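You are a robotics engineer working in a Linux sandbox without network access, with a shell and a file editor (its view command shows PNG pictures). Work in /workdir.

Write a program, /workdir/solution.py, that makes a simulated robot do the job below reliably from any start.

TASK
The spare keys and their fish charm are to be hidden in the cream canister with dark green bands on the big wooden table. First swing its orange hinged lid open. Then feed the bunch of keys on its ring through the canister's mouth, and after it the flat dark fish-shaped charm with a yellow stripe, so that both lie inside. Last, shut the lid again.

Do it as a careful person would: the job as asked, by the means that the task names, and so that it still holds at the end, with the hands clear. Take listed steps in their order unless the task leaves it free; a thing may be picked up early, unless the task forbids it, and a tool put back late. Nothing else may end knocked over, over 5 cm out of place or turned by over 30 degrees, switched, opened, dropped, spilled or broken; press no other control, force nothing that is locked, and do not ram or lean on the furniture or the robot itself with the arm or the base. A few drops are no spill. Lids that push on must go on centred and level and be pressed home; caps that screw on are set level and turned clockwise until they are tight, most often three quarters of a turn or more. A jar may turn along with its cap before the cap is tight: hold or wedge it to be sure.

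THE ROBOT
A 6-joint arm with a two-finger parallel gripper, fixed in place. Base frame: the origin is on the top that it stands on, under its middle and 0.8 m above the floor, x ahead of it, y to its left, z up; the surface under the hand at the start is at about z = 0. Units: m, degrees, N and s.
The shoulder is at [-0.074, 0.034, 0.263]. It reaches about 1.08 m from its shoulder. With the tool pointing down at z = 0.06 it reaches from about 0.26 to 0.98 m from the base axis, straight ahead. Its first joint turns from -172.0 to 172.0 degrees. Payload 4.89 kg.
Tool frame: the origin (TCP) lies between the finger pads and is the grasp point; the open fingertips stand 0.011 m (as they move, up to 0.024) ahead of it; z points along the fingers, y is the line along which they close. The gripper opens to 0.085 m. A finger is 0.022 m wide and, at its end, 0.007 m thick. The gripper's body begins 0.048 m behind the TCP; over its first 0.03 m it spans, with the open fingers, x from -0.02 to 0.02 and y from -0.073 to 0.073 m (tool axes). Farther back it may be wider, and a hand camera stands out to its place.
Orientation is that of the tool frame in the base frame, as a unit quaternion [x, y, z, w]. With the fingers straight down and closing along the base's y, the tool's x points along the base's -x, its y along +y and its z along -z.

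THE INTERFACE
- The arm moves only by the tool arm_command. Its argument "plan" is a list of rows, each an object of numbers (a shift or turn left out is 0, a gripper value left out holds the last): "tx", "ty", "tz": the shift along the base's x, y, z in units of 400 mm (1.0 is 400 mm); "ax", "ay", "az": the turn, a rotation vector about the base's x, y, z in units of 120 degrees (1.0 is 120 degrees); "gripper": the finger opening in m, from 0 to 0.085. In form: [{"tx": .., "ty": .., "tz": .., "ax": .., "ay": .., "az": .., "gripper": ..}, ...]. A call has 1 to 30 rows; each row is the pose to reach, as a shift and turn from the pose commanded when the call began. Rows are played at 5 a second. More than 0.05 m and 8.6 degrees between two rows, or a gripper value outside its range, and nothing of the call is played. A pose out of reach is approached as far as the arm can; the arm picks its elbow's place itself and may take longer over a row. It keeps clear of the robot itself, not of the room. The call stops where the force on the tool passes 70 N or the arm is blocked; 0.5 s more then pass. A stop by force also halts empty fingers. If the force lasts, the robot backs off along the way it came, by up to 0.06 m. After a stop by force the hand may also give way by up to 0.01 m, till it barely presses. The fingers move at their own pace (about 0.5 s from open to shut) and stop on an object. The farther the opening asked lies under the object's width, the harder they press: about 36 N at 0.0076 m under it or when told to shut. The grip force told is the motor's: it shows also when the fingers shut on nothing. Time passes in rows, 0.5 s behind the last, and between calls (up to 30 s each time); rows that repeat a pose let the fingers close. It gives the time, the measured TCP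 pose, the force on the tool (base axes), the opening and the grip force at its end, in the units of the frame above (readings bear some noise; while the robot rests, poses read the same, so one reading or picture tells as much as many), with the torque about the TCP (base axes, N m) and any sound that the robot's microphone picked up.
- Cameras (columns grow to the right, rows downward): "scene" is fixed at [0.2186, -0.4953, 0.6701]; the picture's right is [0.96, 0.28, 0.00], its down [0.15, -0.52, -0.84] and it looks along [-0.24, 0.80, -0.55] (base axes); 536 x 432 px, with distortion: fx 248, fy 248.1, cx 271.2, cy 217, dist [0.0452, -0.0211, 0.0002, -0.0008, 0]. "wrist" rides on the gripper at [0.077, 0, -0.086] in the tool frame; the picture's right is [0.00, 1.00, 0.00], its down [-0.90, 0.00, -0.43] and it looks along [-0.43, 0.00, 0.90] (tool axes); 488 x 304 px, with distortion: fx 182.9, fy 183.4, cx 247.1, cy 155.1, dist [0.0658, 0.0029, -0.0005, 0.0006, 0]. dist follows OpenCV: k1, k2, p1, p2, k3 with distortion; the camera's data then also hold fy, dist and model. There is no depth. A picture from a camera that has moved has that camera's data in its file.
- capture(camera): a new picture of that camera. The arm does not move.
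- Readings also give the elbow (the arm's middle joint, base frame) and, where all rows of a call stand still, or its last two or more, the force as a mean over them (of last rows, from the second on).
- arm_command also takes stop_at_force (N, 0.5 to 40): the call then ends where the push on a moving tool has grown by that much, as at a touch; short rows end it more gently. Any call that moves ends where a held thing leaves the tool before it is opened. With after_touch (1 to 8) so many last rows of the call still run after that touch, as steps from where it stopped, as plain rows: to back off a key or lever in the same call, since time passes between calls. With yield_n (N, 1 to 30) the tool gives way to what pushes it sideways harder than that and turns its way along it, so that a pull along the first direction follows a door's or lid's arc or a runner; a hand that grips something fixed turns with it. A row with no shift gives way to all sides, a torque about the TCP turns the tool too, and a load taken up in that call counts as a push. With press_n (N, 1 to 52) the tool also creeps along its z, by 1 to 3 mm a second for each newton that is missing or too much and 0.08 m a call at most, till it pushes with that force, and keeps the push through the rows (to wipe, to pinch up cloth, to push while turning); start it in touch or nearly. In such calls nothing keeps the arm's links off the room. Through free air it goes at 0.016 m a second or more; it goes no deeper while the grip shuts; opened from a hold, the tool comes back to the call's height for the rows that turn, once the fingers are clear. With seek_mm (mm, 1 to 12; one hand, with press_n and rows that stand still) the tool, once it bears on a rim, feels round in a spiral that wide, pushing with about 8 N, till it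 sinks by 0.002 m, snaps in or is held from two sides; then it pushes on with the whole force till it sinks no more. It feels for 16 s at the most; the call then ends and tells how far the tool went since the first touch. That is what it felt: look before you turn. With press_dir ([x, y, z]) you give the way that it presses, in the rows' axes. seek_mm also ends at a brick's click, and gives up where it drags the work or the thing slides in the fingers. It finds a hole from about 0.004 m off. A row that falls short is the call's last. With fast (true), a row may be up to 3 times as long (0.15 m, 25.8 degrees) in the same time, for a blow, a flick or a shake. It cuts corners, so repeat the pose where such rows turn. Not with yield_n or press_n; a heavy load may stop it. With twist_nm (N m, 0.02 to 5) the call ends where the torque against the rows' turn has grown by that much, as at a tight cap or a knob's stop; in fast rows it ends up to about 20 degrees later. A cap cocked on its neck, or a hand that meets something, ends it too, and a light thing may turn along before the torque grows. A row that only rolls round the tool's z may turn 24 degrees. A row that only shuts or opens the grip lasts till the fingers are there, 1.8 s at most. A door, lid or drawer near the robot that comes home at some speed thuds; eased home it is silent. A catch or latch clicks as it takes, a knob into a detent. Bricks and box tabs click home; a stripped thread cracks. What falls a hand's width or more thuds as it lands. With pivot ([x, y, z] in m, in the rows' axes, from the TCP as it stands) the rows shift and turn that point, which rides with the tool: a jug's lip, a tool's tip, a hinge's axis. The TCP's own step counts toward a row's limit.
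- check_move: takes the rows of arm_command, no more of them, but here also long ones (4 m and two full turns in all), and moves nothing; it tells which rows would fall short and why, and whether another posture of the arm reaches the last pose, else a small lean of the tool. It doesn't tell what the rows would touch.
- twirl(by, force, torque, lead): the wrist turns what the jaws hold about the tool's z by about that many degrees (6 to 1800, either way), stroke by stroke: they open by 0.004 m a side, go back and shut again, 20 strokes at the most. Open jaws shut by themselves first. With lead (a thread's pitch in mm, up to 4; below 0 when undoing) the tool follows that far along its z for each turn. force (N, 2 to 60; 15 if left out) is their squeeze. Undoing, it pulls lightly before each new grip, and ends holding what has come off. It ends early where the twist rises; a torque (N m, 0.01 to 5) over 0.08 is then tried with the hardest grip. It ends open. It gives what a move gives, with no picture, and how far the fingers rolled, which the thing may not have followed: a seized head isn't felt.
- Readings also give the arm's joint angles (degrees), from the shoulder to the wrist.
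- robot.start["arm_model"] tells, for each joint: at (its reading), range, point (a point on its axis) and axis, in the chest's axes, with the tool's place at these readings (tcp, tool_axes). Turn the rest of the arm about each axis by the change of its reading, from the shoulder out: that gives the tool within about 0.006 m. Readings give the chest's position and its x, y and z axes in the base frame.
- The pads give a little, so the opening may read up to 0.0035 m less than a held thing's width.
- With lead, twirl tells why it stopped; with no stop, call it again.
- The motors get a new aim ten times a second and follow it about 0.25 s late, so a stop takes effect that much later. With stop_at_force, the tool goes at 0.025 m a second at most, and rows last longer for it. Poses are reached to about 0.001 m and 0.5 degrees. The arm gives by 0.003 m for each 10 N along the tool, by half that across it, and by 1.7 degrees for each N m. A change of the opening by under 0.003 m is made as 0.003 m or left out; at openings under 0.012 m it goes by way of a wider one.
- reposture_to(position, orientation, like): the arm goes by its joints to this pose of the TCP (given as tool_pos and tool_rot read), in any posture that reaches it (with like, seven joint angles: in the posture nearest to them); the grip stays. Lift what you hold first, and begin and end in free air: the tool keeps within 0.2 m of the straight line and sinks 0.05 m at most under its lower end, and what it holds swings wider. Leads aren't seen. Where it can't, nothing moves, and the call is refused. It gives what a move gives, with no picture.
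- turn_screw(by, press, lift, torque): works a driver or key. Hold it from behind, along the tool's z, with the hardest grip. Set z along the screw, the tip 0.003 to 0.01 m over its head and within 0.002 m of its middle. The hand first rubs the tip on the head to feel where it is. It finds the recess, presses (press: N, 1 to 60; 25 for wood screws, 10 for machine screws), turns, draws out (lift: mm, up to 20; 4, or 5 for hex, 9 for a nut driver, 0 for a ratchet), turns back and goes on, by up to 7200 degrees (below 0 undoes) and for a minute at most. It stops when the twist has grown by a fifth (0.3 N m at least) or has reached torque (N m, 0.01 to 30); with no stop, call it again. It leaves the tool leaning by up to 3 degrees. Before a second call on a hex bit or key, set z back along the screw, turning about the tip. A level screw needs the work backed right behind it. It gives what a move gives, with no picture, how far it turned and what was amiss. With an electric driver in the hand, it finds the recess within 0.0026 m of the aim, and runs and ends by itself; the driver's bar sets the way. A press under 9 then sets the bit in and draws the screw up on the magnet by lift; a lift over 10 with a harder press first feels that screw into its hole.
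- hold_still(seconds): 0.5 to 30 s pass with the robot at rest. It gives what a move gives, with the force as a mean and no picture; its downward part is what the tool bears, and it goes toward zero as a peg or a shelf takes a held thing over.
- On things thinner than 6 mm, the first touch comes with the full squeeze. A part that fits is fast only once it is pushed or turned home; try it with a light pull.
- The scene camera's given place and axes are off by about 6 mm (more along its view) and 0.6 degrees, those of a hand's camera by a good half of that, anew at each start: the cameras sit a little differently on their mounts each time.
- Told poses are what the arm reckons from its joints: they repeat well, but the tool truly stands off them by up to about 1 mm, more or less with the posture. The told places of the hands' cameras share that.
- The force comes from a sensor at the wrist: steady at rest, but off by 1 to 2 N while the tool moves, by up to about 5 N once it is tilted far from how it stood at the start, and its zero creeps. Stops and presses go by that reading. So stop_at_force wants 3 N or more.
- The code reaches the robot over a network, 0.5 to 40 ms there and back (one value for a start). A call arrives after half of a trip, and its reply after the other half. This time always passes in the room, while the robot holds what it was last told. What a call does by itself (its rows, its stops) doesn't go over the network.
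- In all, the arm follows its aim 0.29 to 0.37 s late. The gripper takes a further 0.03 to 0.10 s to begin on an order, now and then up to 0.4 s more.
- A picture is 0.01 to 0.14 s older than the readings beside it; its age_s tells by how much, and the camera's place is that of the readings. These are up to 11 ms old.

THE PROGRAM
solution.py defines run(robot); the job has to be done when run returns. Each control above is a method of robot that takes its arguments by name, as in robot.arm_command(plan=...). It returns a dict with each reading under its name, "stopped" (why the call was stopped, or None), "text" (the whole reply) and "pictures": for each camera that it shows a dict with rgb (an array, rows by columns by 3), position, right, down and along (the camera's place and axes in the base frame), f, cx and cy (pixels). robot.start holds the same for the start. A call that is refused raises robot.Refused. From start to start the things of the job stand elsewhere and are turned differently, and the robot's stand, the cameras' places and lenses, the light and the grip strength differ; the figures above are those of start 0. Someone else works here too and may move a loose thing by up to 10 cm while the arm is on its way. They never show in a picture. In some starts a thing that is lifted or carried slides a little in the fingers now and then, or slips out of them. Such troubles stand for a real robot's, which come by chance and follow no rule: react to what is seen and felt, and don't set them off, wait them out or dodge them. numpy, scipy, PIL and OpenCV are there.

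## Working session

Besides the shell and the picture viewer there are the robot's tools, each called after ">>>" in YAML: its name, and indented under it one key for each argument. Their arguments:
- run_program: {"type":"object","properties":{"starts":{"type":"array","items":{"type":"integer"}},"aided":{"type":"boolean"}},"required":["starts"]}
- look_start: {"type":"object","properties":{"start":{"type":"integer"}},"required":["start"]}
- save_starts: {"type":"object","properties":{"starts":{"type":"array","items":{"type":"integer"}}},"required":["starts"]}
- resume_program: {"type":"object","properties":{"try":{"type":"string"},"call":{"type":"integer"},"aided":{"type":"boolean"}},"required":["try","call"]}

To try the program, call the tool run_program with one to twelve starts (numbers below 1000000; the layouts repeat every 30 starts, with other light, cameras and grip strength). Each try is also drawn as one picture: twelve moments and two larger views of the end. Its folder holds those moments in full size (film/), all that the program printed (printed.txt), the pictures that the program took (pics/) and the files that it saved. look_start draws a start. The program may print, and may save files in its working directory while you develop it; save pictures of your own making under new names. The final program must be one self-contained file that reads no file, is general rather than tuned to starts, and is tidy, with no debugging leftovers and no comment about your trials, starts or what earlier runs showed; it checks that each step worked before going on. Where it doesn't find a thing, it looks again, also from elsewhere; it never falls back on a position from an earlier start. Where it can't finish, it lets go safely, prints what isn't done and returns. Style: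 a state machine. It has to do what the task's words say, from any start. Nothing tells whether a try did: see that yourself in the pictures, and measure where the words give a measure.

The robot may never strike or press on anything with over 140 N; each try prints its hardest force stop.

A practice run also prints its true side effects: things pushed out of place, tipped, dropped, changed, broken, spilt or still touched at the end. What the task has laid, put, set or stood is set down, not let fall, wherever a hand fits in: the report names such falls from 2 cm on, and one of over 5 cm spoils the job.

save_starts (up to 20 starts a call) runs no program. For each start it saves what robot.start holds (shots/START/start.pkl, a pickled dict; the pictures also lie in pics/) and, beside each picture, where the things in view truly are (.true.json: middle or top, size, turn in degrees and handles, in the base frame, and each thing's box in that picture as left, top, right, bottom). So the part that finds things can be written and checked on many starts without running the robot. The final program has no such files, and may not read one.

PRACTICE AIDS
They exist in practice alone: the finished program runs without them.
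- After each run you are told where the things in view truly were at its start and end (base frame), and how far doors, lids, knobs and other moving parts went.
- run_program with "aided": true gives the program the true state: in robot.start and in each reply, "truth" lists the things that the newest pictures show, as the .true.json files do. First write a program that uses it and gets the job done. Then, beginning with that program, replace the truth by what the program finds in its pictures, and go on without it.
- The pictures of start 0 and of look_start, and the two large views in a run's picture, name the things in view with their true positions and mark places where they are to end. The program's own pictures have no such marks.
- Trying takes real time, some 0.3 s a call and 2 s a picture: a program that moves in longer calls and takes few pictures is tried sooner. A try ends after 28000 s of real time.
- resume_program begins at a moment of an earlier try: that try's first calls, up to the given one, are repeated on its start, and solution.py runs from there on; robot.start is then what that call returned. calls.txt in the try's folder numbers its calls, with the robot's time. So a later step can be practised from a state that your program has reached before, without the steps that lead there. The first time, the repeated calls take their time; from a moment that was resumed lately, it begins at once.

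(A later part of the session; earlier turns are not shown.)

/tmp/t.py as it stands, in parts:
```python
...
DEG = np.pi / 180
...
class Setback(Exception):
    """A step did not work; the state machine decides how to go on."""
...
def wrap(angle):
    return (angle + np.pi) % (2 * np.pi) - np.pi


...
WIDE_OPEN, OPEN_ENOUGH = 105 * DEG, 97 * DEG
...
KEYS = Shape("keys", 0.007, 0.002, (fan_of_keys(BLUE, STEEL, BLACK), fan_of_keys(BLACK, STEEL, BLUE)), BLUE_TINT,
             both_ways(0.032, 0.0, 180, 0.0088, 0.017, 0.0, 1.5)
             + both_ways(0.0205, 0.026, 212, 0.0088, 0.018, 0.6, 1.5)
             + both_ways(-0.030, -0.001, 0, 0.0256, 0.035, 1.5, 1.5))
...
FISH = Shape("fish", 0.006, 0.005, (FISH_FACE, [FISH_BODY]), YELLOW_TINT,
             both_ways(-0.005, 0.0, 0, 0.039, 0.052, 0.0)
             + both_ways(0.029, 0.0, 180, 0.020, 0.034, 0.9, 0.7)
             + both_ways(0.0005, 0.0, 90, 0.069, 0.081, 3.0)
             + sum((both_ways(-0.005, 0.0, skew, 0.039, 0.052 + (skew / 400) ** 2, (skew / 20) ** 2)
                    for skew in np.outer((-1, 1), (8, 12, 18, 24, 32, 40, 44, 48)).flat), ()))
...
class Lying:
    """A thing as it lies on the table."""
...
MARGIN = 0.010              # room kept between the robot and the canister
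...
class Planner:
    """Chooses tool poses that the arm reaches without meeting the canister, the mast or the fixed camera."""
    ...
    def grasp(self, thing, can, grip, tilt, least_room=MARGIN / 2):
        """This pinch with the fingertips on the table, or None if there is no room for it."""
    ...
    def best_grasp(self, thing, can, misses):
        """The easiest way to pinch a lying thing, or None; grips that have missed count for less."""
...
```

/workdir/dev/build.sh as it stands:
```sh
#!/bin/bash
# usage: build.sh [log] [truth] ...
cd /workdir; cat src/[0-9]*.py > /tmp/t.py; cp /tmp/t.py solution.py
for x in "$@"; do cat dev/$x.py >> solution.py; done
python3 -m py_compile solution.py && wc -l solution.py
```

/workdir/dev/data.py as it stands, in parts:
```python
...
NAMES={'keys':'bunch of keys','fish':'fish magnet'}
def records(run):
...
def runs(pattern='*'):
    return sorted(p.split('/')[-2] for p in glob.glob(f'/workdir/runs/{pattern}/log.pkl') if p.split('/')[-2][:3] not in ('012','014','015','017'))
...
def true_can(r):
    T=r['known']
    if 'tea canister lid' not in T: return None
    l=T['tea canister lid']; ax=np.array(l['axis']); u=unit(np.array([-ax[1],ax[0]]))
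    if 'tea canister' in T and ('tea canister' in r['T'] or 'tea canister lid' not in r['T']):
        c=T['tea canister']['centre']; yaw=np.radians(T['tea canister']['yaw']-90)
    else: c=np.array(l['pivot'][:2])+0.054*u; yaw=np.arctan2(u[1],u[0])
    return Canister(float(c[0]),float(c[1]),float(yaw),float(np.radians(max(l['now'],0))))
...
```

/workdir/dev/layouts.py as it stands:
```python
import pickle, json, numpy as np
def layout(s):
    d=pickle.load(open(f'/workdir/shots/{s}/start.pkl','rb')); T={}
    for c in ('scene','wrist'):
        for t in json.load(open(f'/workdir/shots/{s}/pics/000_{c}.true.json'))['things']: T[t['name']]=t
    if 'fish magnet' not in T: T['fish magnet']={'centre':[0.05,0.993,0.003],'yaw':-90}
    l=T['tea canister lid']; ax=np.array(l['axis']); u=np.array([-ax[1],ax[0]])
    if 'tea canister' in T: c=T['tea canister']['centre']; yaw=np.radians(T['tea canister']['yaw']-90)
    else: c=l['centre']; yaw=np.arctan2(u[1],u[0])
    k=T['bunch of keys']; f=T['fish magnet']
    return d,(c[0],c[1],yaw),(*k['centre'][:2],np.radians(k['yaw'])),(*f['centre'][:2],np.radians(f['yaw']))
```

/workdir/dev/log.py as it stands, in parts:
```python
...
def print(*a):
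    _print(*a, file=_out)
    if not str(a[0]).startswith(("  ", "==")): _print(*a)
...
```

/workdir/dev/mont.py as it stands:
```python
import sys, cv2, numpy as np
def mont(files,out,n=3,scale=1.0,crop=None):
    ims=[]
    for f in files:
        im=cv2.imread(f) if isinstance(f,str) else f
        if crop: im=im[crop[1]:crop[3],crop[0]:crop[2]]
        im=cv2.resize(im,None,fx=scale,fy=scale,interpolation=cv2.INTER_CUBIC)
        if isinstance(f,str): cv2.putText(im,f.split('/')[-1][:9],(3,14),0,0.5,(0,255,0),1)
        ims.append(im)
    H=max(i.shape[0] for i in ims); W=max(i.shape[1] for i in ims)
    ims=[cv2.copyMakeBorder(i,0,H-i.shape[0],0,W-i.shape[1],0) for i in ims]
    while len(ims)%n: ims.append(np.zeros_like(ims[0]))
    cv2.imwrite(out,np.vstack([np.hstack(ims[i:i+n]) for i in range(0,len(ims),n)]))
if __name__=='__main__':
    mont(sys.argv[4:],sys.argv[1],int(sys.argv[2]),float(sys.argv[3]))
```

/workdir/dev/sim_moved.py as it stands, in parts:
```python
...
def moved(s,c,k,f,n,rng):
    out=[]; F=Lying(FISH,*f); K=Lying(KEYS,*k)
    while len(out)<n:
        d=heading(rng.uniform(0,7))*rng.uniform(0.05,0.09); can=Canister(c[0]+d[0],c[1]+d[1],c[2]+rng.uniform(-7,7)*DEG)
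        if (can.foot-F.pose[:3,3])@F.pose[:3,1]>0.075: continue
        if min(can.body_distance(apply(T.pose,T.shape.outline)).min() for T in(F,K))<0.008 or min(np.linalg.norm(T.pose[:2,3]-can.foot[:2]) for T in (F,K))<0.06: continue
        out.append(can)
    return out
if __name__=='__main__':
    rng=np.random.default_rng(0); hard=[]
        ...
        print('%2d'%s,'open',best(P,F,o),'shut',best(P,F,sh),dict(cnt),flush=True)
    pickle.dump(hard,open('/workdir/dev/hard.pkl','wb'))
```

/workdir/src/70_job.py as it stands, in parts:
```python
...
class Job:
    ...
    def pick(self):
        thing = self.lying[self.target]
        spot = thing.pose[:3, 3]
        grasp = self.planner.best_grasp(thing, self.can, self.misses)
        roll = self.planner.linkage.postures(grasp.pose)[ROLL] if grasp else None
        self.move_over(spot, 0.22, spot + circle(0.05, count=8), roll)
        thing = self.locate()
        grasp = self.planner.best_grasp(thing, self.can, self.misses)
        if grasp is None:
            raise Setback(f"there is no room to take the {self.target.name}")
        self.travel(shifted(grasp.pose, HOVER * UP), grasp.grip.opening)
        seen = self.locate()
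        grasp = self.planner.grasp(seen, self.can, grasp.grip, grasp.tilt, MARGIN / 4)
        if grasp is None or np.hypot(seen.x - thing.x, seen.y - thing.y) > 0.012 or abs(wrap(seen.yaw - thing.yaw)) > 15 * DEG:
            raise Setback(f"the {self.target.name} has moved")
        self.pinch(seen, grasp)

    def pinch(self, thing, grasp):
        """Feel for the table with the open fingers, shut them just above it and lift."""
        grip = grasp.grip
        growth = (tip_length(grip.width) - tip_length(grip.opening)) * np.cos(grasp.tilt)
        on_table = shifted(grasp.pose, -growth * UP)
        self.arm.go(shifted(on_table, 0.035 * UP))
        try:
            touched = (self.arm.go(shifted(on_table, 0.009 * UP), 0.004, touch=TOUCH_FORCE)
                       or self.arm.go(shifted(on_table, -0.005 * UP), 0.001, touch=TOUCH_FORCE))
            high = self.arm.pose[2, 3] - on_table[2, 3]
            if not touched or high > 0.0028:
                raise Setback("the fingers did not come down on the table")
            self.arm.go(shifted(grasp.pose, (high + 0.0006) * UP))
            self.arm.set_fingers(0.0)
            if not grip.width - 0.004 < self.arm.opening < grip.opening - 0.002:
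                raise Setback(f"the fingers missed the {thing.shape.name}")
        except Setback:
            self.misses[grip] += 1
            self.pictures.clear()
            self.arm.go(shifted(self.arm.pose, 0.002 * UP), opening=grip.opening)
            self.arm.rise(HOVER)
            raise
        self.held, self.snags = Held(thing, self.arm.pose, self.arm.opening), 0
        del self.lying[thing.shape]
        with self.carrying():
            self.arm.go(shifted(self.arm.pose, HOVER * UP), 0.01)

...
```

>>> run_program:
  starts: [16,27,10,17,18,19,21,22]
  aided: true

```text
start 16: the program ran to its end; ended at 215 s after 96 calls; force stops 0; side effects: none; picture: runs/022_start16/film.png
truly, at the start (base frame, m): tea canister lid middle [0.118, 0.878, 0.134], turned to -0.0 degrees (shut 0.0, open 110.0); bunch of keys middle [0.108, 0.682, 0.003], turned 74.0 degrees; tea canister middle [0.117, 0.879, 0.065], turned 63.0 degrees; fish magnet middle [0.05, 0.993, 0.003], turned -90.0 degrees; cork middle [-0.03, 0.63, 0.015], turned -90.0 degrees
truly, at the end (base frame, m): tea canister lid middle [0.119, 0.88, 0.134], turned to -0.0 degrees (shut 0.0, open 110.0); tea canister middle [0.118, 0.881, 0.065], turned 61.0 degrees; cork middle [-0.03, 0.63, 0.015], turned -90.0 degrees; walnut middle [-0.15, 0.693, 0.016], turned -147.0 degrees; steel catch bowl middle [-0.21, 1.02, 0.023], turned -166.0 degrees; walnut middle [-0.15, 0.65, 0.016], turned -97.0 degrees; ripe tomato middle [-0.15, 1.153, 0.023], turned -106.0 degrees; brass pestle middle [-0.33, 0.815, 0.075], turned -90.0 degrees; ripe tomato middle [-0.218, 1.153, 0.024], turned -131.0 degrees
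truly, parts that move: tea canister lid turns from 0 (shut) to 110 (open) degrees: -0 at the start, -0 to 106.8 on the way, -0 at the end

start 27: the program ran to its end; ended at 242 s after 107 calls; force stops 0; side effects: none; picture: runs/022_start27/film.png
truly, at the start (base frame, m): tea canister lid middle [0.113, 0.873, 0.134], turned to -0.0 degrees (shut 0.0, open 110.0); bunch of keys middle [0.052, 0.734, 0.003], turned 117.0 degrees; tea canister middle [0.114, 0.873, 0.065], turned -116.0 degrees
truly, at the end (base frame, m): tea canister lid middle [0.114, 0.872, 0.134], turned to -0.0 degrees (shut 0.0, open 110.0); tea canister middle [0.115, 0.872, 0.065], turned -116.0 degrees; cork middle [-0.03, 0.63, 0.015], turned -90.0 degrees; walnut middle [-0.15, 0.693, 0.016], turned -147.0 degrees; walnut middle [-0.15, 0.65, 0.016], turned -97.0 degrees; walnut middle [-0.195, 0.693, 0.016], turned 80.0 degrees
truly, parts that move: tea canister lid turns from 0 (shut) to 110 (open) degrees: -0 at the start, -0 to 105.4 on the way, -0 at the end
PICK: the fish has moved
PICK: the fish has moved

start 10: the program ran to its end; ended at 183 s after 83 calls; force stops 0; side effects: none; picture: runs/022_start10/film.png
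truly, at the start (base frame, m): tea canister lid middle [0.547, 0.617, 0.134], turned to -0.0 degrees (shut 0.0, open 110.0); bunch of keys middle [0.515, 0.351, 0.003], turned -174.0 degrees; tea canister middle [0.548, 0.616, 0.065], turned -126.0 degrees; fish magnet middle [0.596, 0.526, 0.003], turned -135.0 degrees; walnut cracker lever middle [-0.196, 0.72, 0.213], turned to 98.0 degrees (shut 0.0, open 100.0); brass pestle middle [0.202, 0.668, 0.075], turned -135.0 degrees; brass mortar middle [0.085, 0.636, 0.031], turned -135.0 degrees
truly, at the end (base frame, m): tea canister lid middle [0.547, 0.616, 0.134], turned to -0.0 degrees (shut 0.0, open 110.0); tea canister middle [0.548, 0.615, 0.065], turned -126.0 degrees; ripe tomato middle [0.568, 0.78, 0.023], turned -151.0 degrees; steel catch bowl middle [0.431, 0.728, 0.023], turned 149.0 degrees; shelled walnut middle [0.35, 0.591, 0.006], turned -135.0 degrees; ripe tomato middle [0.615, 0.827, 0.024], turned -125.0 degrees; ripe tomato middle [0.52, 0.829, 0.024], turned -176.0 degrees; shelled walnut middle [0.325, 0.565, 0.006], turned -135.0 degrees; shelled walnut middle [0.325, 0.616, 0.006], turned -135.0 degrees; shelled walnut middle [0.3, 0.591, 0.006], turned -135.0 degrees; ripe tomato middle [0.568, 0.875, 0.024], turned -51.0 degrees; plum middle [0.722, 0.906, 0.018], turned 56.0 degrees; walnut middle [0.242, 0.455, 0.016], turned 168.0 degrees; brass pestle middle [0.202, 0.668, 0.075], turned -135.0 degrees; plum middle [0.687, 0.939, 0.018], turned -133.0 degrees; walnut middle [0.211, 0.487, 0.016], turned 35.0 degrees
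truly, parts that move: tea canister lid turns from 0 (shut) to 110 (open) degrees: -0 at the start, -0 to 106.1 on the way, -0 at the end; walnut cracker lever turns from 0 (shut) to 100 (open) degrees: 98 at the start, 98 to 98 on the way, 98 at the end

start 17: the program ran to its end; ended at 211 s after 100 calls; force stops 0; side effects: none; picture: runs/022_start17/film.png
truly, at the start (base frame, m): tea canister lid middle [0.091, 0.717, 0.134], turned to -0.0 degrees (shut 0.0, open 110.0); bunch of keys middle [0.099, 0.491, 0.003], turned 163.0 degrees; tea canister middle [0.091, 0.716, 0.065], turned -165.0 degrees; fish magnet middle [0.05, 0.893, 0.003], turned -90.0 degrees; cork middle [-0.03, 0.53, 0.015], turned -90.0 degrees; walnut middle [-0.15, 0.55, 0.016], turned -97.0 degrees
truly, at the end (base frame, m): tea canister lid middle [0.048, 0.665, 0.134], turned to -0.0 degrees (shut 0.0, open 110.0); tea canister middle [0.049, 0.664, 0.065], turned -162.0 degrees; cork middle [-0.03, 0.53, 0.015], turned -90.0 degrees; walnut middle [-0.15, 0.593, 0.016], turned -147.0 degrees; walnut middle [-0.15, 0.55, 0.016], turned -97.0 degrees; walnut middle [-0.195, 0.594, 0.016], turned 80.0 degrees; walnut middle [-0.195, 0.551, 0.015], turned 103.0 degrees; shelled walnut middle [-0.17, 0.73, 0.006], turned -90.0 degrees; shelled walnut middle [-0.17, 0.766, 0.006], turned -90.0 degrees; shelled walnut middle [-0.206, 0.73, 0.006], turned -90.0 degrees; shelled walnut middle [-0.206, 0.766, 0.006], turned -90.0 degrees; pomegranate middle [-0.179, 0.38, 0.034], turned -21.0 degrees; shelled walnut middle [-0.242, 0.73, 0.006], turned -90.0 degrees; shelled walnut middle [-0.242, 0.766, 0.006], turned -90.0 degrees; brass pestle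 middle [-0.33, 0.715, 0.075], turned -90.0 degrees
truly, parts that move: tea canister lid turns from 0 (shut) to 110 (open) degrees: -0 at the start, -0 to 105.5 on the way, -0 at the end
MOVED call 35 t 84 push_lid_open tea canister [0.092, 0.716] -165.0 -> [0.057, 0.674] -163.0 tool [0.08 0.74 0.25] [0.08 0.74 0.2 ]
MOVED call 37 t 86 push_lid_open tea canister [0.057, 0.674] -163.0 -> [0.049, 0.664] -162.0 tool [0.08 0.74 0.2 ] [0.08 0.74 0.25]
PUSH_LID_OPEN: the canister is not where it was

start 18: the program ran to its end; ended at 196 s after 91 calls; force stops 0; side effects: none; picture: runs/022_start18/film.png
truly, at the start (base frame, m): tea canister lid middle [0.638, 0.49, 0.134], turned to -0.0 degrees (shut 0.0, open 110.0); bunch of keys middle [0.421, 0.523, 0.003], turned -45.0 degrees; tea canister middle [0.637, 0.49, 0.065], turned 112.0 degrees; fish magnet middle [0.702, 0.632, 0.003], turned -135.0 degrees; cork middle [0.389, 0.431, 0.015], turned -135.0 degrees; walnut middle [0.318, 0.53, 0.016], turned -142.0 degrees; pomegranate middle [0.177, 0.43, 0.034], turned -66.0 degrees; walnut middle [0.348, 0.561, 0.016], turned 168.0 degrees; walnut middle [0.287, 0.563, 0.015], turned 58.0 degrees
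truly, at the end (base frame, m): tea canister lid middle [0.638, 0.491, 0.134], turned to -0.0 degrees (shut 0.0, open 110.0); tea canister middle [0.637, 0.491, 0.065], turned 113.0 degrees; cork middle [0.389, 0.431, 0.015], turned -135.0 degrees; walnut middle [0.348, 0.561, 0.016], turned 168.0 degrees; shelled walnut middle [0.431, 0.671, 0.006], turned -135.0 degrees; shelled walnut middle [0.457, 0.697, 0.006], turned -135.0 degrees; walnut middle [0.318, 0.53, 0.016], turned -142.0 degrees; shelled walnut middle [0.406, 0.697, 0.006], turned -135.0 degrees; walnut middle [0.317, 0.593, 0.016], turned 35.0 degrees; shelled walnut middle [0.431, 0.722, 0.006], turned -135.0 degrees; walnut middle [0.287, 0.563, 0.015], turned 58.0 degrees; shelled walnut middle [0.38, 0.722, 0.006], turned -135.0 degrees; shelled walnut middle [0.406, 0.748, 0.006], turned -135.0 degrees; steel catch bowl middle [0.537, 0.834, 0.023], turned 149.0 degrees; brass pestle middle [0.308, 0.774, 0.075], turned -135.0 degrees
truly, parts that move: tea canister lid turns from 0 (shut) to 110 (open) degrees: -0 at the start, -0 to 105.8 on the way, -0 at the end
PICK: the keys slipped out of the fingers

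start 19: the program ran to its end; ended at 186 s after 91 calls; force stops 0; side effects: none; picture: runs/022_start19/film.png
truly, at the start (base frame, m): tea canister lid middle [0.431, 0.47, 0.134], turned to -0.0 degrees (shut 0.0, open 110.0); bunch of keys middle [0.391, 0.285, 0.003], turned -36.0 degrees; tea canister middle [0.431, 0.471, 0.065], turned -21.0 degrees; fish magnet middle [0.667, 0.596, 0.003], turned -135.0 degrees; walnut cracker lever middle [-0.126, 0.79, 0.213], turned to 98.0 degrees (shut 0.0, open 100.0); brass mortar middle [0.156, 0.707, 0.031], turned -135.0 degrees; pomegranate middle [0.079, 0.459, 0.034], turned 81.0 degrees; brass pestle middle [0.272, 0.739, 0.075], turned -135.0 degrees; walnut middle [0.251, 0.527, 0.015], turned 58.0 degrees; pomegranate middle [0.142, 0.395, 0.034], turned -66.0 degrees; walnut middle [0.282, 0.557, 0.016], turned 35.0 degrees; pomegranate middle [0.018, 0.396, 0.034], turned 2.0 degrees; walnut middle [0.282, 0.495, 0.016], turned -142.0 degrees; walnut middle [0.313, 0.525, 0.016], turned 168.0 degrees; pomegranate middle [0.08, 0.334, 0.035], turned 5.0 degrees
truly, at the end (base frame, m): tea canister lid middle [0.433, 0.47, 0.134], turned to -0.0 degrees (shut 0.0, open 110.0); walnut middle [0.313, 0.525, 0.016], turned 168.0 degrees; shelled walnut middle [0.396, 0.636, 0.006], turned -135.0 degrees; cork middle [0.354, 0.396, 0.015], turned -135.0 degrees; shelled walnut middle [0.421, 0.662, 0.006], turned -135.0 degrees; walnut middle [0.282, 0.495, 0.016], turned -142.0 degrees; walnut middle [0.282, 0.557, 0.016], turned 35.0 degrees; shelled walnut middle [0.37, 0.662, 0.006], turned -135.0 degrees; shelled walnut middle [0.396, 0.687, 0.006], turned -135.0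 degrees; walnut middle [0.251, 0.527, 0.015], turned 58.0 degrees; shelled walnut middle [0.345, 0.687, 0.006], turned -135.0 degrees; shelled walnut middle [0.37, 0.712, 0.006], turned -135.0 degrees; brass pestle middle [0.272, 0.739, 0.075], turned -135.0 degrees; steel catch bowl middle [0.502, 0.799, 0.023], turned 149.0 degrees; pomegranate middle [0.142, 0.395, 0.034], turned -66.0 degrees; brass mortar middle [0.156, 0.707, 0.031], turned -135.0 degrees
truly, parts that move: tea canister lid turns from 0 (shut) to 110 (open) degrees: -0 at the start, -0 to 104.9 on the way, -0 at the end; walnut cracker lever turns from 0 (shut) to 100 (open) degrees: 98 at the start, 98 to 98 on the way, 98 at the end
FEED: the keys slipped out of the fingers

start 21: the program ran to its end; ended at 227 s after 105 calls; force stops 0; side effects: none; picture: runs/022_start21/film.png
truly, at the start (base frame, m): tea canister lid middle [0.079, 0.716, 0.134], turned to -0.0 degrees (shut 0.0, open 110.0); bunch of keys middle [0.049, 0.444, 0.003], turned -91.0 degrees; tea canister middle [0.08, 0.716, 0.065], turned -107.0 degrees; fish magnet middle [0.0, 0.843, 0.003], turned -90.0 degrees
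truly, at the end (base frame, m): tea canister lid middle [0.016, 0.748, 0.134], turned to -0.0 degrees (shut 0.0, open 110.0); cork middle [-0.08, 0.48, 0.015], turned -90.0 degrees; shelled walnut middle [-0.22, 0.716, 0.006], turned -90.0 degrees; shelled walnut middle [-0.22, 0.68, 0.006], turned -90.0 degrees; walnut middle [-0.2, 0.543, 0.016], turned -147.0 degrees; shelled walnut middle [-0.256, 0.716, 0.006], turned -90.0 degrees; shelled walnut middle [-0.256, 0.68, 0.006], turned -90.0 degrees; steel catch bowl middle [-0.26, 0.87, 0.023], turned -166.0 degrees; walnut middle [-0.2, 0.5, 0.016], turned -97.0 degrees; shelled walnut middle [-0.292, 0.716, 0.006], turned -90.0 degrees; walnut middle [-0.245, 0.544, 0.016], turned 80.0 degrees; shelled walnut middle [-0.292, 0.68, 0.006], turned -90.0 degrees; walnut middle [-0.245, 0.501, 0.015], turned 103.0 degrees
truly, parts that move: tea canister lid turns from 0 (shut) to 110 (open) degrees: -0 at the start, -0 to 104.3 on the way, -0 at the end
MOVED call 8 t 26 lift_lid tea canister [0.08, 0.716] -107.0 -> [0.016, 0.748] -107.0 tool [0.03 0.7  0.22] [-0.02  0.74  0.18]
LIFT_LID: the canister is not where it was
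CHECK_CANISTER: the canister does not show clearly
CHECK_CANISTER: the canister has to be looked at in its new place

start 22: the program ran to its end; ended at 159 s after 76 calls; force stops 0; side effects: none; picture: runs/022_start22/film.png
truly, at the start (base frame, m): tea canister lid middle [0.471, 0.565, 0.134], turned to -0.0 degrees (shut 0.0, open 110.0); bunch of keys middle [0.676, 0.472, 0.003], turned -151.0 degrees; tea canister middle [0.472, 0.566, 0.065], turned -43.0 degrees; fish magnet middle [0.667, 0.596, 0.003], turned -135.0 degrees
truly, at the end (base frame, m): tea canister lid middle [0.471, 0.565, 0.134], turned to -0.0 degrees (shut 0.0, open 110.0); tea canister middle [0.471, 0.565, 0.065], turned -44.0 degrees; shelled walnut middle [0.421, 0.662, 0.006], turned -135.0 degrees; shelled walnut middle [0.396, 0.636, 0.006], turned -135.0 degrees; shelled walnut middle [0.396, 0.687, 0.006], turned -135.0 degrees; shelled walnut middle [0.37, 0.662, 0.006], turned -135.0 degrees; shelled walnut middle [0.37, 0.713, 0.006], turned -135.0 degrees; steel catch bowl middle [0.502, 0.799, 0.023], turned 149.0 degrees; shelled walnut middle [0.345, 0.687, 0.006], turned -135.0 degrees; walnut middle [0.313, 0.526, 0.016], turned 168.0 degrees; walnut middle [0.282, 0.558, 0.016], turned 35.0 degrees; brass pestle middle [0.272, 0.739, 0.075], turned -135.0 degrees; walnut middle [0.282, 0.495, 0.016], turned -142.0 degrees; cork middle [0.353, 0.396, 0.015], turned -135.0 degrees; walnut middle [0.251, 0.527, 0.015], turned 58.0 degrees; ripe tomato middle [0.638, 0.851, 0.023], turned -151.0 degrees
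truly, parts that move: tea canister lid turns from 0 (shut) to 110 (open) degrees: -0 at the start, -0 to 108.6 on the way, -0 at the end
```

```bash
cd /workdir; cat > dev/verify.py <<'E'
import sys; sys.path.insert(0,'/workdir/dev')
from data import *
for run in [r for a in sys.argv[1:] for r in runs(a+'*')]:
    R=records(run); ins=[r for r in R if r['state']=='check_inside']
    if not ins: print(run,'NO INSIDE'); continue
    T=ins[-1]['T']; c=true_can(ins[-1]); s=run
    for n in NAMES.values():
        s+='  %s r%.3f z%.3f'%(n[:4],np.hypot(T[n]['centre'][0]-c.x,T[n]['centre'][1]-c.y),T[n]['centre'][2]) if n in T else '  %s ?'%n
    print(s,'lid',R[-1]['T'].get('tea canister lid',{}).get('now'),R[-1]['state'])
E
python3 dev/verify.py 022; sed -n 14,70p runs/022_start27/log.txt | cut -c1-170; grep -B16 -A12 slipped runs/022_start19/log.txt | cut -c1-190
```

```text
022_start10  bunc r0.006 z0.007  fish r0.014 z0.013 lid -0.0 check_canister
022_start16  bunc r0.003 z0.007  fish r0.009 z0.013 lid -0.0 check_canister
022_start17  bunc r0.004 z0.007  fish r0.004 z0.016 lid -0.0 check_canister
022_start18  bunc r0.001 z0.007  fish r0.008 z0.014 lid -0.0 check_canister
022_start19  bunc r0.004 z0.007  fish r0.000 z0.014 lid -0.0 check_canister
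022_start21  bunc r0.004 z0.007  fish r0.007 z0.029 lid -0.0 check_canister
022_start22  bunc r0.007 z0.007  fish r0.004 z0.013 lid -0.0 check_canister
022_start27  bunc r0.007 z0.007  fish r0.003 z0.013 lid -0.0 check_canister
      measure_shut_canister ('0.1141 0.8736 yaw 153.9 lid 0.0', array([-0.001 ,  0.5306, -8.0662]))
== find_thing keys can 0.1141 0.8736 yaw 153.9 lid 0.0 cpu 2.6
      mark_shift [ 0.5  1.3 -0. ]
      find keys 0.0511 0.7350 yaw 120.0 face 0
== find_thing fish can 0.1141 0.8736 yaw 153.9 lid 0.0 cpu 3.7
      mark_shift [ 0.1  0.9 -0. ]
      find fish 0.0481 1.0107 yaw 89.0 face 0
== pick fish can 0.1141 0.8736 yaw 153.9 lid 0.0 cpu 5.9
     9 t26.0 rows 12  p [0.0748 0.9636 0.121 ] err [-0.3 -0.4  0.1] F [0.9, 1.1, 0.6] op 0.0852  
   pic 10 eye [0.0463 1.0096 0.2235] keys [0.052, 0.734, 0.003] 117.0/0 gnet [0.05, 0.993, 0.003] -90.0/0 ster [0.114, 0.873, 0.065] -116.0/0  lid [0.113, 0.873, 0.134] -
      follow_canister None
      mark_shift [ 0.4 -0.4 -0. ]
      find fish 0.0496 0.9927 yaw 269.0 face 0
    11 t30.5 rows 14  p [0.0606 0.9841 0.1744] err [ 0.3  0.2 -0.5] F [0.0, 0.5, 0.5] op 0.0531  
    12 t33.8 rows 13  p [0.0495 0.9958 0.075 ] err [ 0.2 -0.2 -0.1] F [0.2, 0.1, 0.8] op 0.0531  
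   pic 13 eye [0.0256 0.8952 0.1279] keys [0.052, 0.734, 0.003] 117.0/0 gnet [0.05, 0.993, 0.003] -90.0/0 ster [0.114, 0.873, 0.065] -116.0/0  lid [0.113, 0.873, 0.134] -
      follow_canister None
      mark_shift [-0.   1.3 -0. ]
      find fish 0.0502 0.9951 yaw 269.0 face 0
PICK: the fish has moved
== pick fish can 0.1141 0.8736 yaw 153.9 lid 0.0 cpu 10.2
    14 t40.7 rows 12  p [0.0216 0.9747 0.1757] err [0.  0.2 0.2] F [0.1, 0.4, 1.0] op 0.0531  
    15 t43.8 rows 12  p [-0.0012  0.9542  0.1203] err [ 0.4  0.1 -0.2] F [-0.6, 0.0, 0.5] op 0.0531  
   pic 16 eye [0.0496 0.9445 0.2235] keys [0.052, 0.734, 0.003] 117.0/0 gnet [0.05, 0.993, 0.003] -90.0/0 ster [0.114, 0.873, 0.065] -116.0/0  lid [0.113, 0.873, 0.134] -
      follow_canister 0.1145 0.8720 yaw 153.9 lid 0.1
      mark_shift [ 0.1  0.4 -0. ]
      find fish 0.0502 0.9936 yaw 270.0 face 0
    17 t47.9 rows 12  p [0.0282 0.9796 0.1751] err [ 0.3 -0.4 -0.3] F [-0.4, 0.3, 1.1] op 0.0531  
    18 t51.0 rows 12  p [0.05   0.9969 0.0747] err [ 0.1 -0.  -0.4] F [-0.3, 0.3, 0.8] op 0.0531  
   pic 19 eye [0.0273 0.896  0.128 ] keys [0.052, 0.734, 0.003] 117.0/0 gnet [0.05, 0.993, 0.003] -90.0/0 ster [0.114, 0.873, 0.065] -116.0/0  lid [0.113, 0.873, 0.134] -
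      follow_canister None
      mark_shift [-0.   0.7 -0. ]
      find fish 0.0502 0.9957 yaw 269.0 face 0
PICK: the fish has moved
== pick fish can 0.1141 0.8736 yaw 153.9 lid 0.0 cpu 14.9
    20 t57.8 rows 12  p [0.0225 0.9751 0.175 ] err [ 0.7 -0.2 -0.4] F [-0.2, 0.4, 0.5] op 0.0531  
    21 t60.9 rows 12  p [-0.0011  0.9548  0.1207] err [0.5 0.1 0.2] F [0.0, 0.1, 0.7] op 0.0531  
   pic 22 eye [0.0497 0.9453 0.2236] keys [0.052, 0.734, 0.003] 117.0/0 gnet [0.05, 0.993, 0.003] -90.0/0 ster [0.114, 0.873, 0.065] -116.0/0  lid [0.113, 0.873, 0.134] -
      follow_canister 0.1145 0.8722 yaw 153.9 lid 0.0
      mark_shift [ 0.1 -0.1 -0. ]
      find fish 0.0502 0.9942 yaw 270.0 face 0
    23 t65.4 rows 12  p [0.0282 0.9799 0.1748] err [ 0.4 -0.1 -0.7] F [-0.6, 0.0, 1.0] op 0.0531  
    24 t68.5 rows 12  p [0.0499 0.9966 0.0748] err [ 0.2 -0.  -0.4] F [-0.1, 0.8, 1.2] op 0.0531  
   pic 25 eye [0.027  0.8928 0.1226] keys [0.052, 0.734, 0.003] 117.0/0 gnet [0.05, 0.993, 0.003] -90.0/0 ster [0.114, 0.873, 0.065] -116.0/0  lid [0.113, 0.873, 0.134] -
      follow_canister None
      mark_shift [ 0.   0.8 -0. ]
      find fish 0.0502 0.9957 yaw 269.0 face 0
      grasp -0.005 0.0 -12 tilt -24 cost 5.83
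    26 t69.7 rows 1  p [0.0498 0.9979 0.0585] err [ 0.1 -0.2  0.2] F [-0.1, 0.2, 1.2] op 0.0531  
    27 t71.8 rows 7 {'stop_at_force': 4.0} p [0.0499 0.9982 0.0326] err [0.2 0.1 0.3] F [-0.2, 0.5, 1.0] op 0.0531  
    28 t75.0 rows 15 {'stop_at_force': 4.0} p [0.0501 0.9981 0.0241] err [ 0.4 -0.   5.8] F [-0.1, 0.8, 2.0] op 0.0531 stopped in row 13: the force on the tool changed b 
    29 t75.9 rows 1  p [0.0502 0.9979 0.0262] err [ 0.5 -0.2 -0.3] F [0.1, 0.3, 1.0] op 0.0531  
    30 t77.8 rows 2  p [0.05   0.9981 0.0264] err [ 0.3 -0.  -0.1] F [-0.4, 0.3, 0.7] op 0.0399  
    31 t79.5 rows 5  p [0.05   0.9982 0.0761] err [ 0.   0.1 -0.3] F [-0.2, 0.2, 0.0] op 0.0399  
== set_aside fish can 0.1141 0.8736 yaw 153.9 lid 0.0 cpu 17.9
    32 t83.8 rows 17  p [-0.0544  0.9386  0.0763] err [-0.3 -0.4 -0.1] F [-0.2, 0.1, 0.9] op 0.0399  
    33 t86.3 rows 9 {'stop_at_force': 4.0} p [-0.0546  0.9388  0.0331] err [-0.5 -0.2 -0.3] F [-0.2, 0.5, 1.0] op 0.0399  
      mark_shift [ 0.7 -2.3 -0. ]
      find keys 0.3917 0.2832 yaw 325.0 face 0
    29 t70.8 rows 6  p [0.4177 0.2648 0.0739] err [-0.2 -0.  -0.3] F [0.4, -0.5, 0.4] op 0.0166  
   pic 30 eye [0.3554 0.3075 0.1606] keys [0.391, 0.285, 0.003] -36.0/0 gnet [0.667, 0.596, 0.003] -135.0/0 ster [0.433, 0.471, 0.065] -21.0/0  lid [0.457, 0.536, 0.183] 104.9/None
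      follow_canister None
      mark_shift [-0.3 -1.4 -0. ]
      find keys 0.3923 0.2826 yaw 324.0 face 0
      grasp 0.032 0.0 180 tilt 0 cost 0.05
    31 t71.9 rows 1  p [0.4183 0.2635 0.0594] err [ 0.1 -0.3  0.3] F [0.6, -0.1, -0.2] op 0.0166  
    32 t73.9 rows 7 {'stop_at_force': 4.0} p [0.4188 0.2636 0.0328] err [ 0.6 -0.2 -0.3] F [-0.1, -0.4, 0.3] op 0.0166  
    33 t76.8 rows 15 {'stop_at_force': 4.0} p [0.418  0.2636 0.0246] err [-0.2 -0.2  5.5] F [0.4, -0.3, 0.5] op 0.0166 stopped in row 12: the force on the tool changed b 
    34 t77.6 rows 1  p [0.4179 0.2637 0.0257] err [-0.3 -0.1  0.4] F [0.3, 0.1, -0.6] op 0.0166  
    35 t78.8 rows 2  p [0.4179 0.2637 0.0258] err [-0.3 -0.1  0.5] F [0.4, -0.1, -0.3] op 0.0089  
    36 t80.6 rows 6  p [0.4178 0.2638 0.0754] err [-0.1  0.1 -0.4] F [0.4, 0.3, -1.0] op 0.0089  
== feed keys can 0.4336 0.4696 yaw -110.8 lid 104.0 cpu 6.6
    37 t82.2 rows 19  p [0.4177 0.2637 0.1544] err [ -29.8 -222.   -44.2] F [0.1, -0.2, -0.9] op 0.0 stopped in row 4: the held thing left the tool; th 
FEED: the keys slipped out of the fingers
== find_thing keys can 0.4336 0.4696 yaw -110.8 lid 104.0 cpu 7.0
    38 t85.6 rows 13  p [0.4123 0.2075 0.2326] err [-0.3 -0.   0. ] F [-0.1, -0.2, -0.3] op 0.0  
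   pic 39 eye [0.3373 0.203  0.3199] keys [0.409, 0.269, 0.003] -24.0/0 gnet [0.667, 0.596, 0.003] -135.0/0 ster [0.433, 0.471, 0.065] -21.0/0  lid [0.457, 0.536, 0.183] 104.9/None
      follow_canister 0.4354 0.4710 yaw -110.8 lid 104.0
      mark_shift [ 1.1 -1.8 -0. ]
      find keys 0.4102 0.2662 yaw 336.0 face 0
== pick keys can 0.4336 0.4696 yaw -110.8 lid 104.0 cpu 9.0
    40 t90.4 rows 11  p [0.4568 0.2396 0.1215] err [-0.   0.3  0.1] F [0.2, -0.8, -0.1] op 0.0  
   pic 41 eye [0.4102 0.2651 0.2237] keys [0.409, 0.269, 0.003] -24.0/0 gnet [0.667, 0.596, 0.003] -135.0/0 ster [0.433, 0.471, 0.065] -21.0/0  lid [0.457, 0.536, 0.183] 104.9/None
      follow_canister None
      mark_shift [ 0.9 -1.8 -0. ]
      find keys 0.4102 0.2668 yaw 337.0 face 0
```

```bash
cd /workdir; cat > dev/sim2.py <<'E'
import sys,time; sys.path[:0]=['/workdir/dev','/tmp']
from t import *
from layouts import layout
from sim_moved import moved
import pickle
from multiprocessing import Pool
def one(s):
    rng=np.random.default_rng(s); hard=[]
    d,c,k,f=layout(s); P=Planner(d)
    K,F=Lying(KEYS,*k),Lying(FISH,*f); cnt=Counter()
    for can in moved(s,c,k,f,12,rng):
        for T in (K,F):
            g=P.best_grasp(T,replace(can,angle=WIDE_OPEN),Counter()); a=g.cost if g else np.inf
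            if a>2.4:
                g2=P.best_grasp(T,can,Counter()); b=g2.cost if g2 else np.inf
                m=min(a,b); cnt[T.shape.name+(' NONE' if m==np.inf else ' steep' if m>8 else ' mid' if m>4 else ' ok')]+=1
                if m>4: hard.append((s,T.shape.name,(can.x,can.y,can.yaw),a,b,[x and (x.grip.x,round(x.grip.yaw/DEG),round(x.tilt/DEG)) for x in (g,g2)]))
    print(s,dict(cnt),flush=True)
    return hard
if __name__=='__main__':
    hard=sum(Pool(2).map(one,range(30),1),[])
    pickle.dump(hard,open('/workdir/dev/hard.pkl','wb'))
    for h in hard: print(h[0],h[1],np.round(h[2],3),np.round(h[3:5],1),h[5])
E
time OMP_NUM_THREADS=1 python3 dev/sim2.py
```

```text
1 {}
0 {'keys ok': 5}
2 {'fish ok': 8, 'fish NONE': 1, 'fish mid': 2, 'keys ok': 1}
3 {'fish ok': 7, 'fish NONE': 1, 'fish mid': 1}
5 {'fish ok': 11, 'fish mid': 1}
6 {}
7 {}
4 {'fish ok': 10, 'fish steep': 1}
9 {}
8 {'fish ok': 3}
11 {}
12 {'keys ok': 3, 'fish ok': 2}
13 {}
14 {'fish ok': 3}
15 {}
10 {'fish ok': 2, 'fish mid': 2}
17 {'fish ok': 1, 'fish mid': 1}
16 {'fish ok': 7, 'fish NONE': 3, 'fish mid': 2}
19 {}
18 {'fish mid': 3, 'fish NONE': 2, 'fish steep': 1}
20 {}
22 {'fish ok': 2}
23 {}
21 {'fish ok': 9}
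25 {}
26 {}
24 {'fish ok': 8, 'fish mid': 1}
28 {'fish mid': 1}
29 {'fish ok': 1}
27 {'fish ok': 2, 'fish NONE': 8, 'keys ok': 2, 'fish mid': 2}
2 fish [ 0.648  0.589 -4.168] [inf inf] [None, None]
2 fish [ 0.602  0.596 -4.279] [10.   4.1] [(0.0005, 270, 36), (-0.005, 198, -3)]
2 fish [ 0.602  0.629 -4.18 ] [8.4 6.4] [(0.0005, 270, 30), (0.0005, 90, -12)]
3 fish [ 0.625  0.613 -1.811] [inf inf] [None, None]
3 fish [ 0.652  0.563 -1.822] [7.5 4.5] [(0.0005, 270, -24), (-0.005, -8, 0)]
4 fish [ 0.067  0.795 -0.518] [inf 11.] [None, (-0.005, 228, -6)]
5 fish [-0.003  0.811 -1.957] [inf 4.4] [None, (-0.005, 212, 9)]
10 fish [ 0.519  0.56  -3.726] [6.6 5.9] [(0.0005, 90, -36), (0.0005, 90, -27)]
10 fish [ 0.518  0.563 -3.856] [5.8 5.1] [(0.0005, 90, -36), (0.0005, 90, -27)]
16 fish [ 0.042  0.898 -0.451] [inf inf] [None, None]
16 fish [ 0.047  0.839 -0.397] [4.3 4.8] [(-0.005, 212, 24), (-0.005, 32, -24)]
16 fish [ 0.042  0.849 -0.36 ] [4.5 4.8] [(-0.005, 32, -24), (-0.005, 32, -24)]
16 fish [ 0.057  0.926 -0.575] [inf inf] [None, None]
16 fish [ 0.055  0.884 -0.514] [inf inf] [None, None]
17 fish [ 0.084  0.792 -4.411] [inf 6.1] [None, (-0.005, -24, 0)]
18 fish [0.711 0.539 0.4  ] [inf 7.3] [None, (0.0005, 270, -21)]
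18 fish [0.678 0.537 0.442] [inf inf] [None, None]
18 fish [0.665 0.543 0.426] [inf inf] [None, None]
18 fish [0.703 0.533 0.263] [inf 6.4] [None, (0.0005, 270, -18)]
18 fish [0.637 0.55  0.458] [4.7 8. ] [(-0.005, 188, -3), (-0.005, 148, -3)]
18 fish [0.69  0.535 0.34 ] [ inf 11.8] [None, (0.0005, 90, 45)]
24 fish [ 0.036  0.79  -1.584] [inf 7.1] [None, (-0.005, 212, -3)]
27 fish [ 0.05   0.922 -3.652] [inf inf] [None, None]
27 fish [ 0.05   0.879 -3.498] [inf inf] [None, None]
27 fish [ 0.078  0.838 -3.475] [inf  4.] [None, (-0.005, 188, 21)]
27 fish [ 0.042  0.897 -3.641] [inf inf] [None, None]
27 fish [ 0.051  0.846 -3.66 ] [inf 6.3] [None, (-0.005, 212, 24)]
27 fish [ 0.034  0.874 -3.581] [inf inf] [None, None]
27 fish [ 0.037  0.869 -3.518] [inf inf] [None, None]
27 fish [ 0.048  0.923 -3.572] [inf inf] [None, None]
27 fish [ 0.05   0.896 -3.706] [inf inf] [None, None]
27 fish [ 0.037  0.886 -3.483] [inf inf] [None, None]
28 fish [ 0.578  0.481 -4.115] [5.4 5.7] [(-0.005, 212, -24), (-0.005, 212, -27)]
real	1m46.953s
user	3m16.929s
sys	0m0.355s
```

```bash
cd /workdir; python3 - <<'E'
p='src/70_job.py'; s=open(p).read()
old=s[s.index("        grasp = self.planner.grasp(seen, self.can, grasp.grip"):s.index("    def pinch(")]
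new='''        if np.hypot(seen.x - thing.x, seen.y - thing.y) > 0.012 or abs(wrap(seen.yaw - thing.yaw)) > 15 * DEG:
            raise Setback(f"the {self.target.name} did not stay in place")
        for change in (0, -3, 3):
            corrected = self.planner.grasp(seen, self.can, grasp.grip, grasp.tilt + change * DEG, MARGIN / 4)
            if corrected:
                return self.pinch(seen, corrected)
        self.misses[grasp.grip] += 1
        raise Setback(f"there is no room to take the {self.target.name} this way")

'''
s=s.replace(old,new)
open(p,'w').write(s)
E
dev/build.sh log
```

```text
1593 solution.py
```

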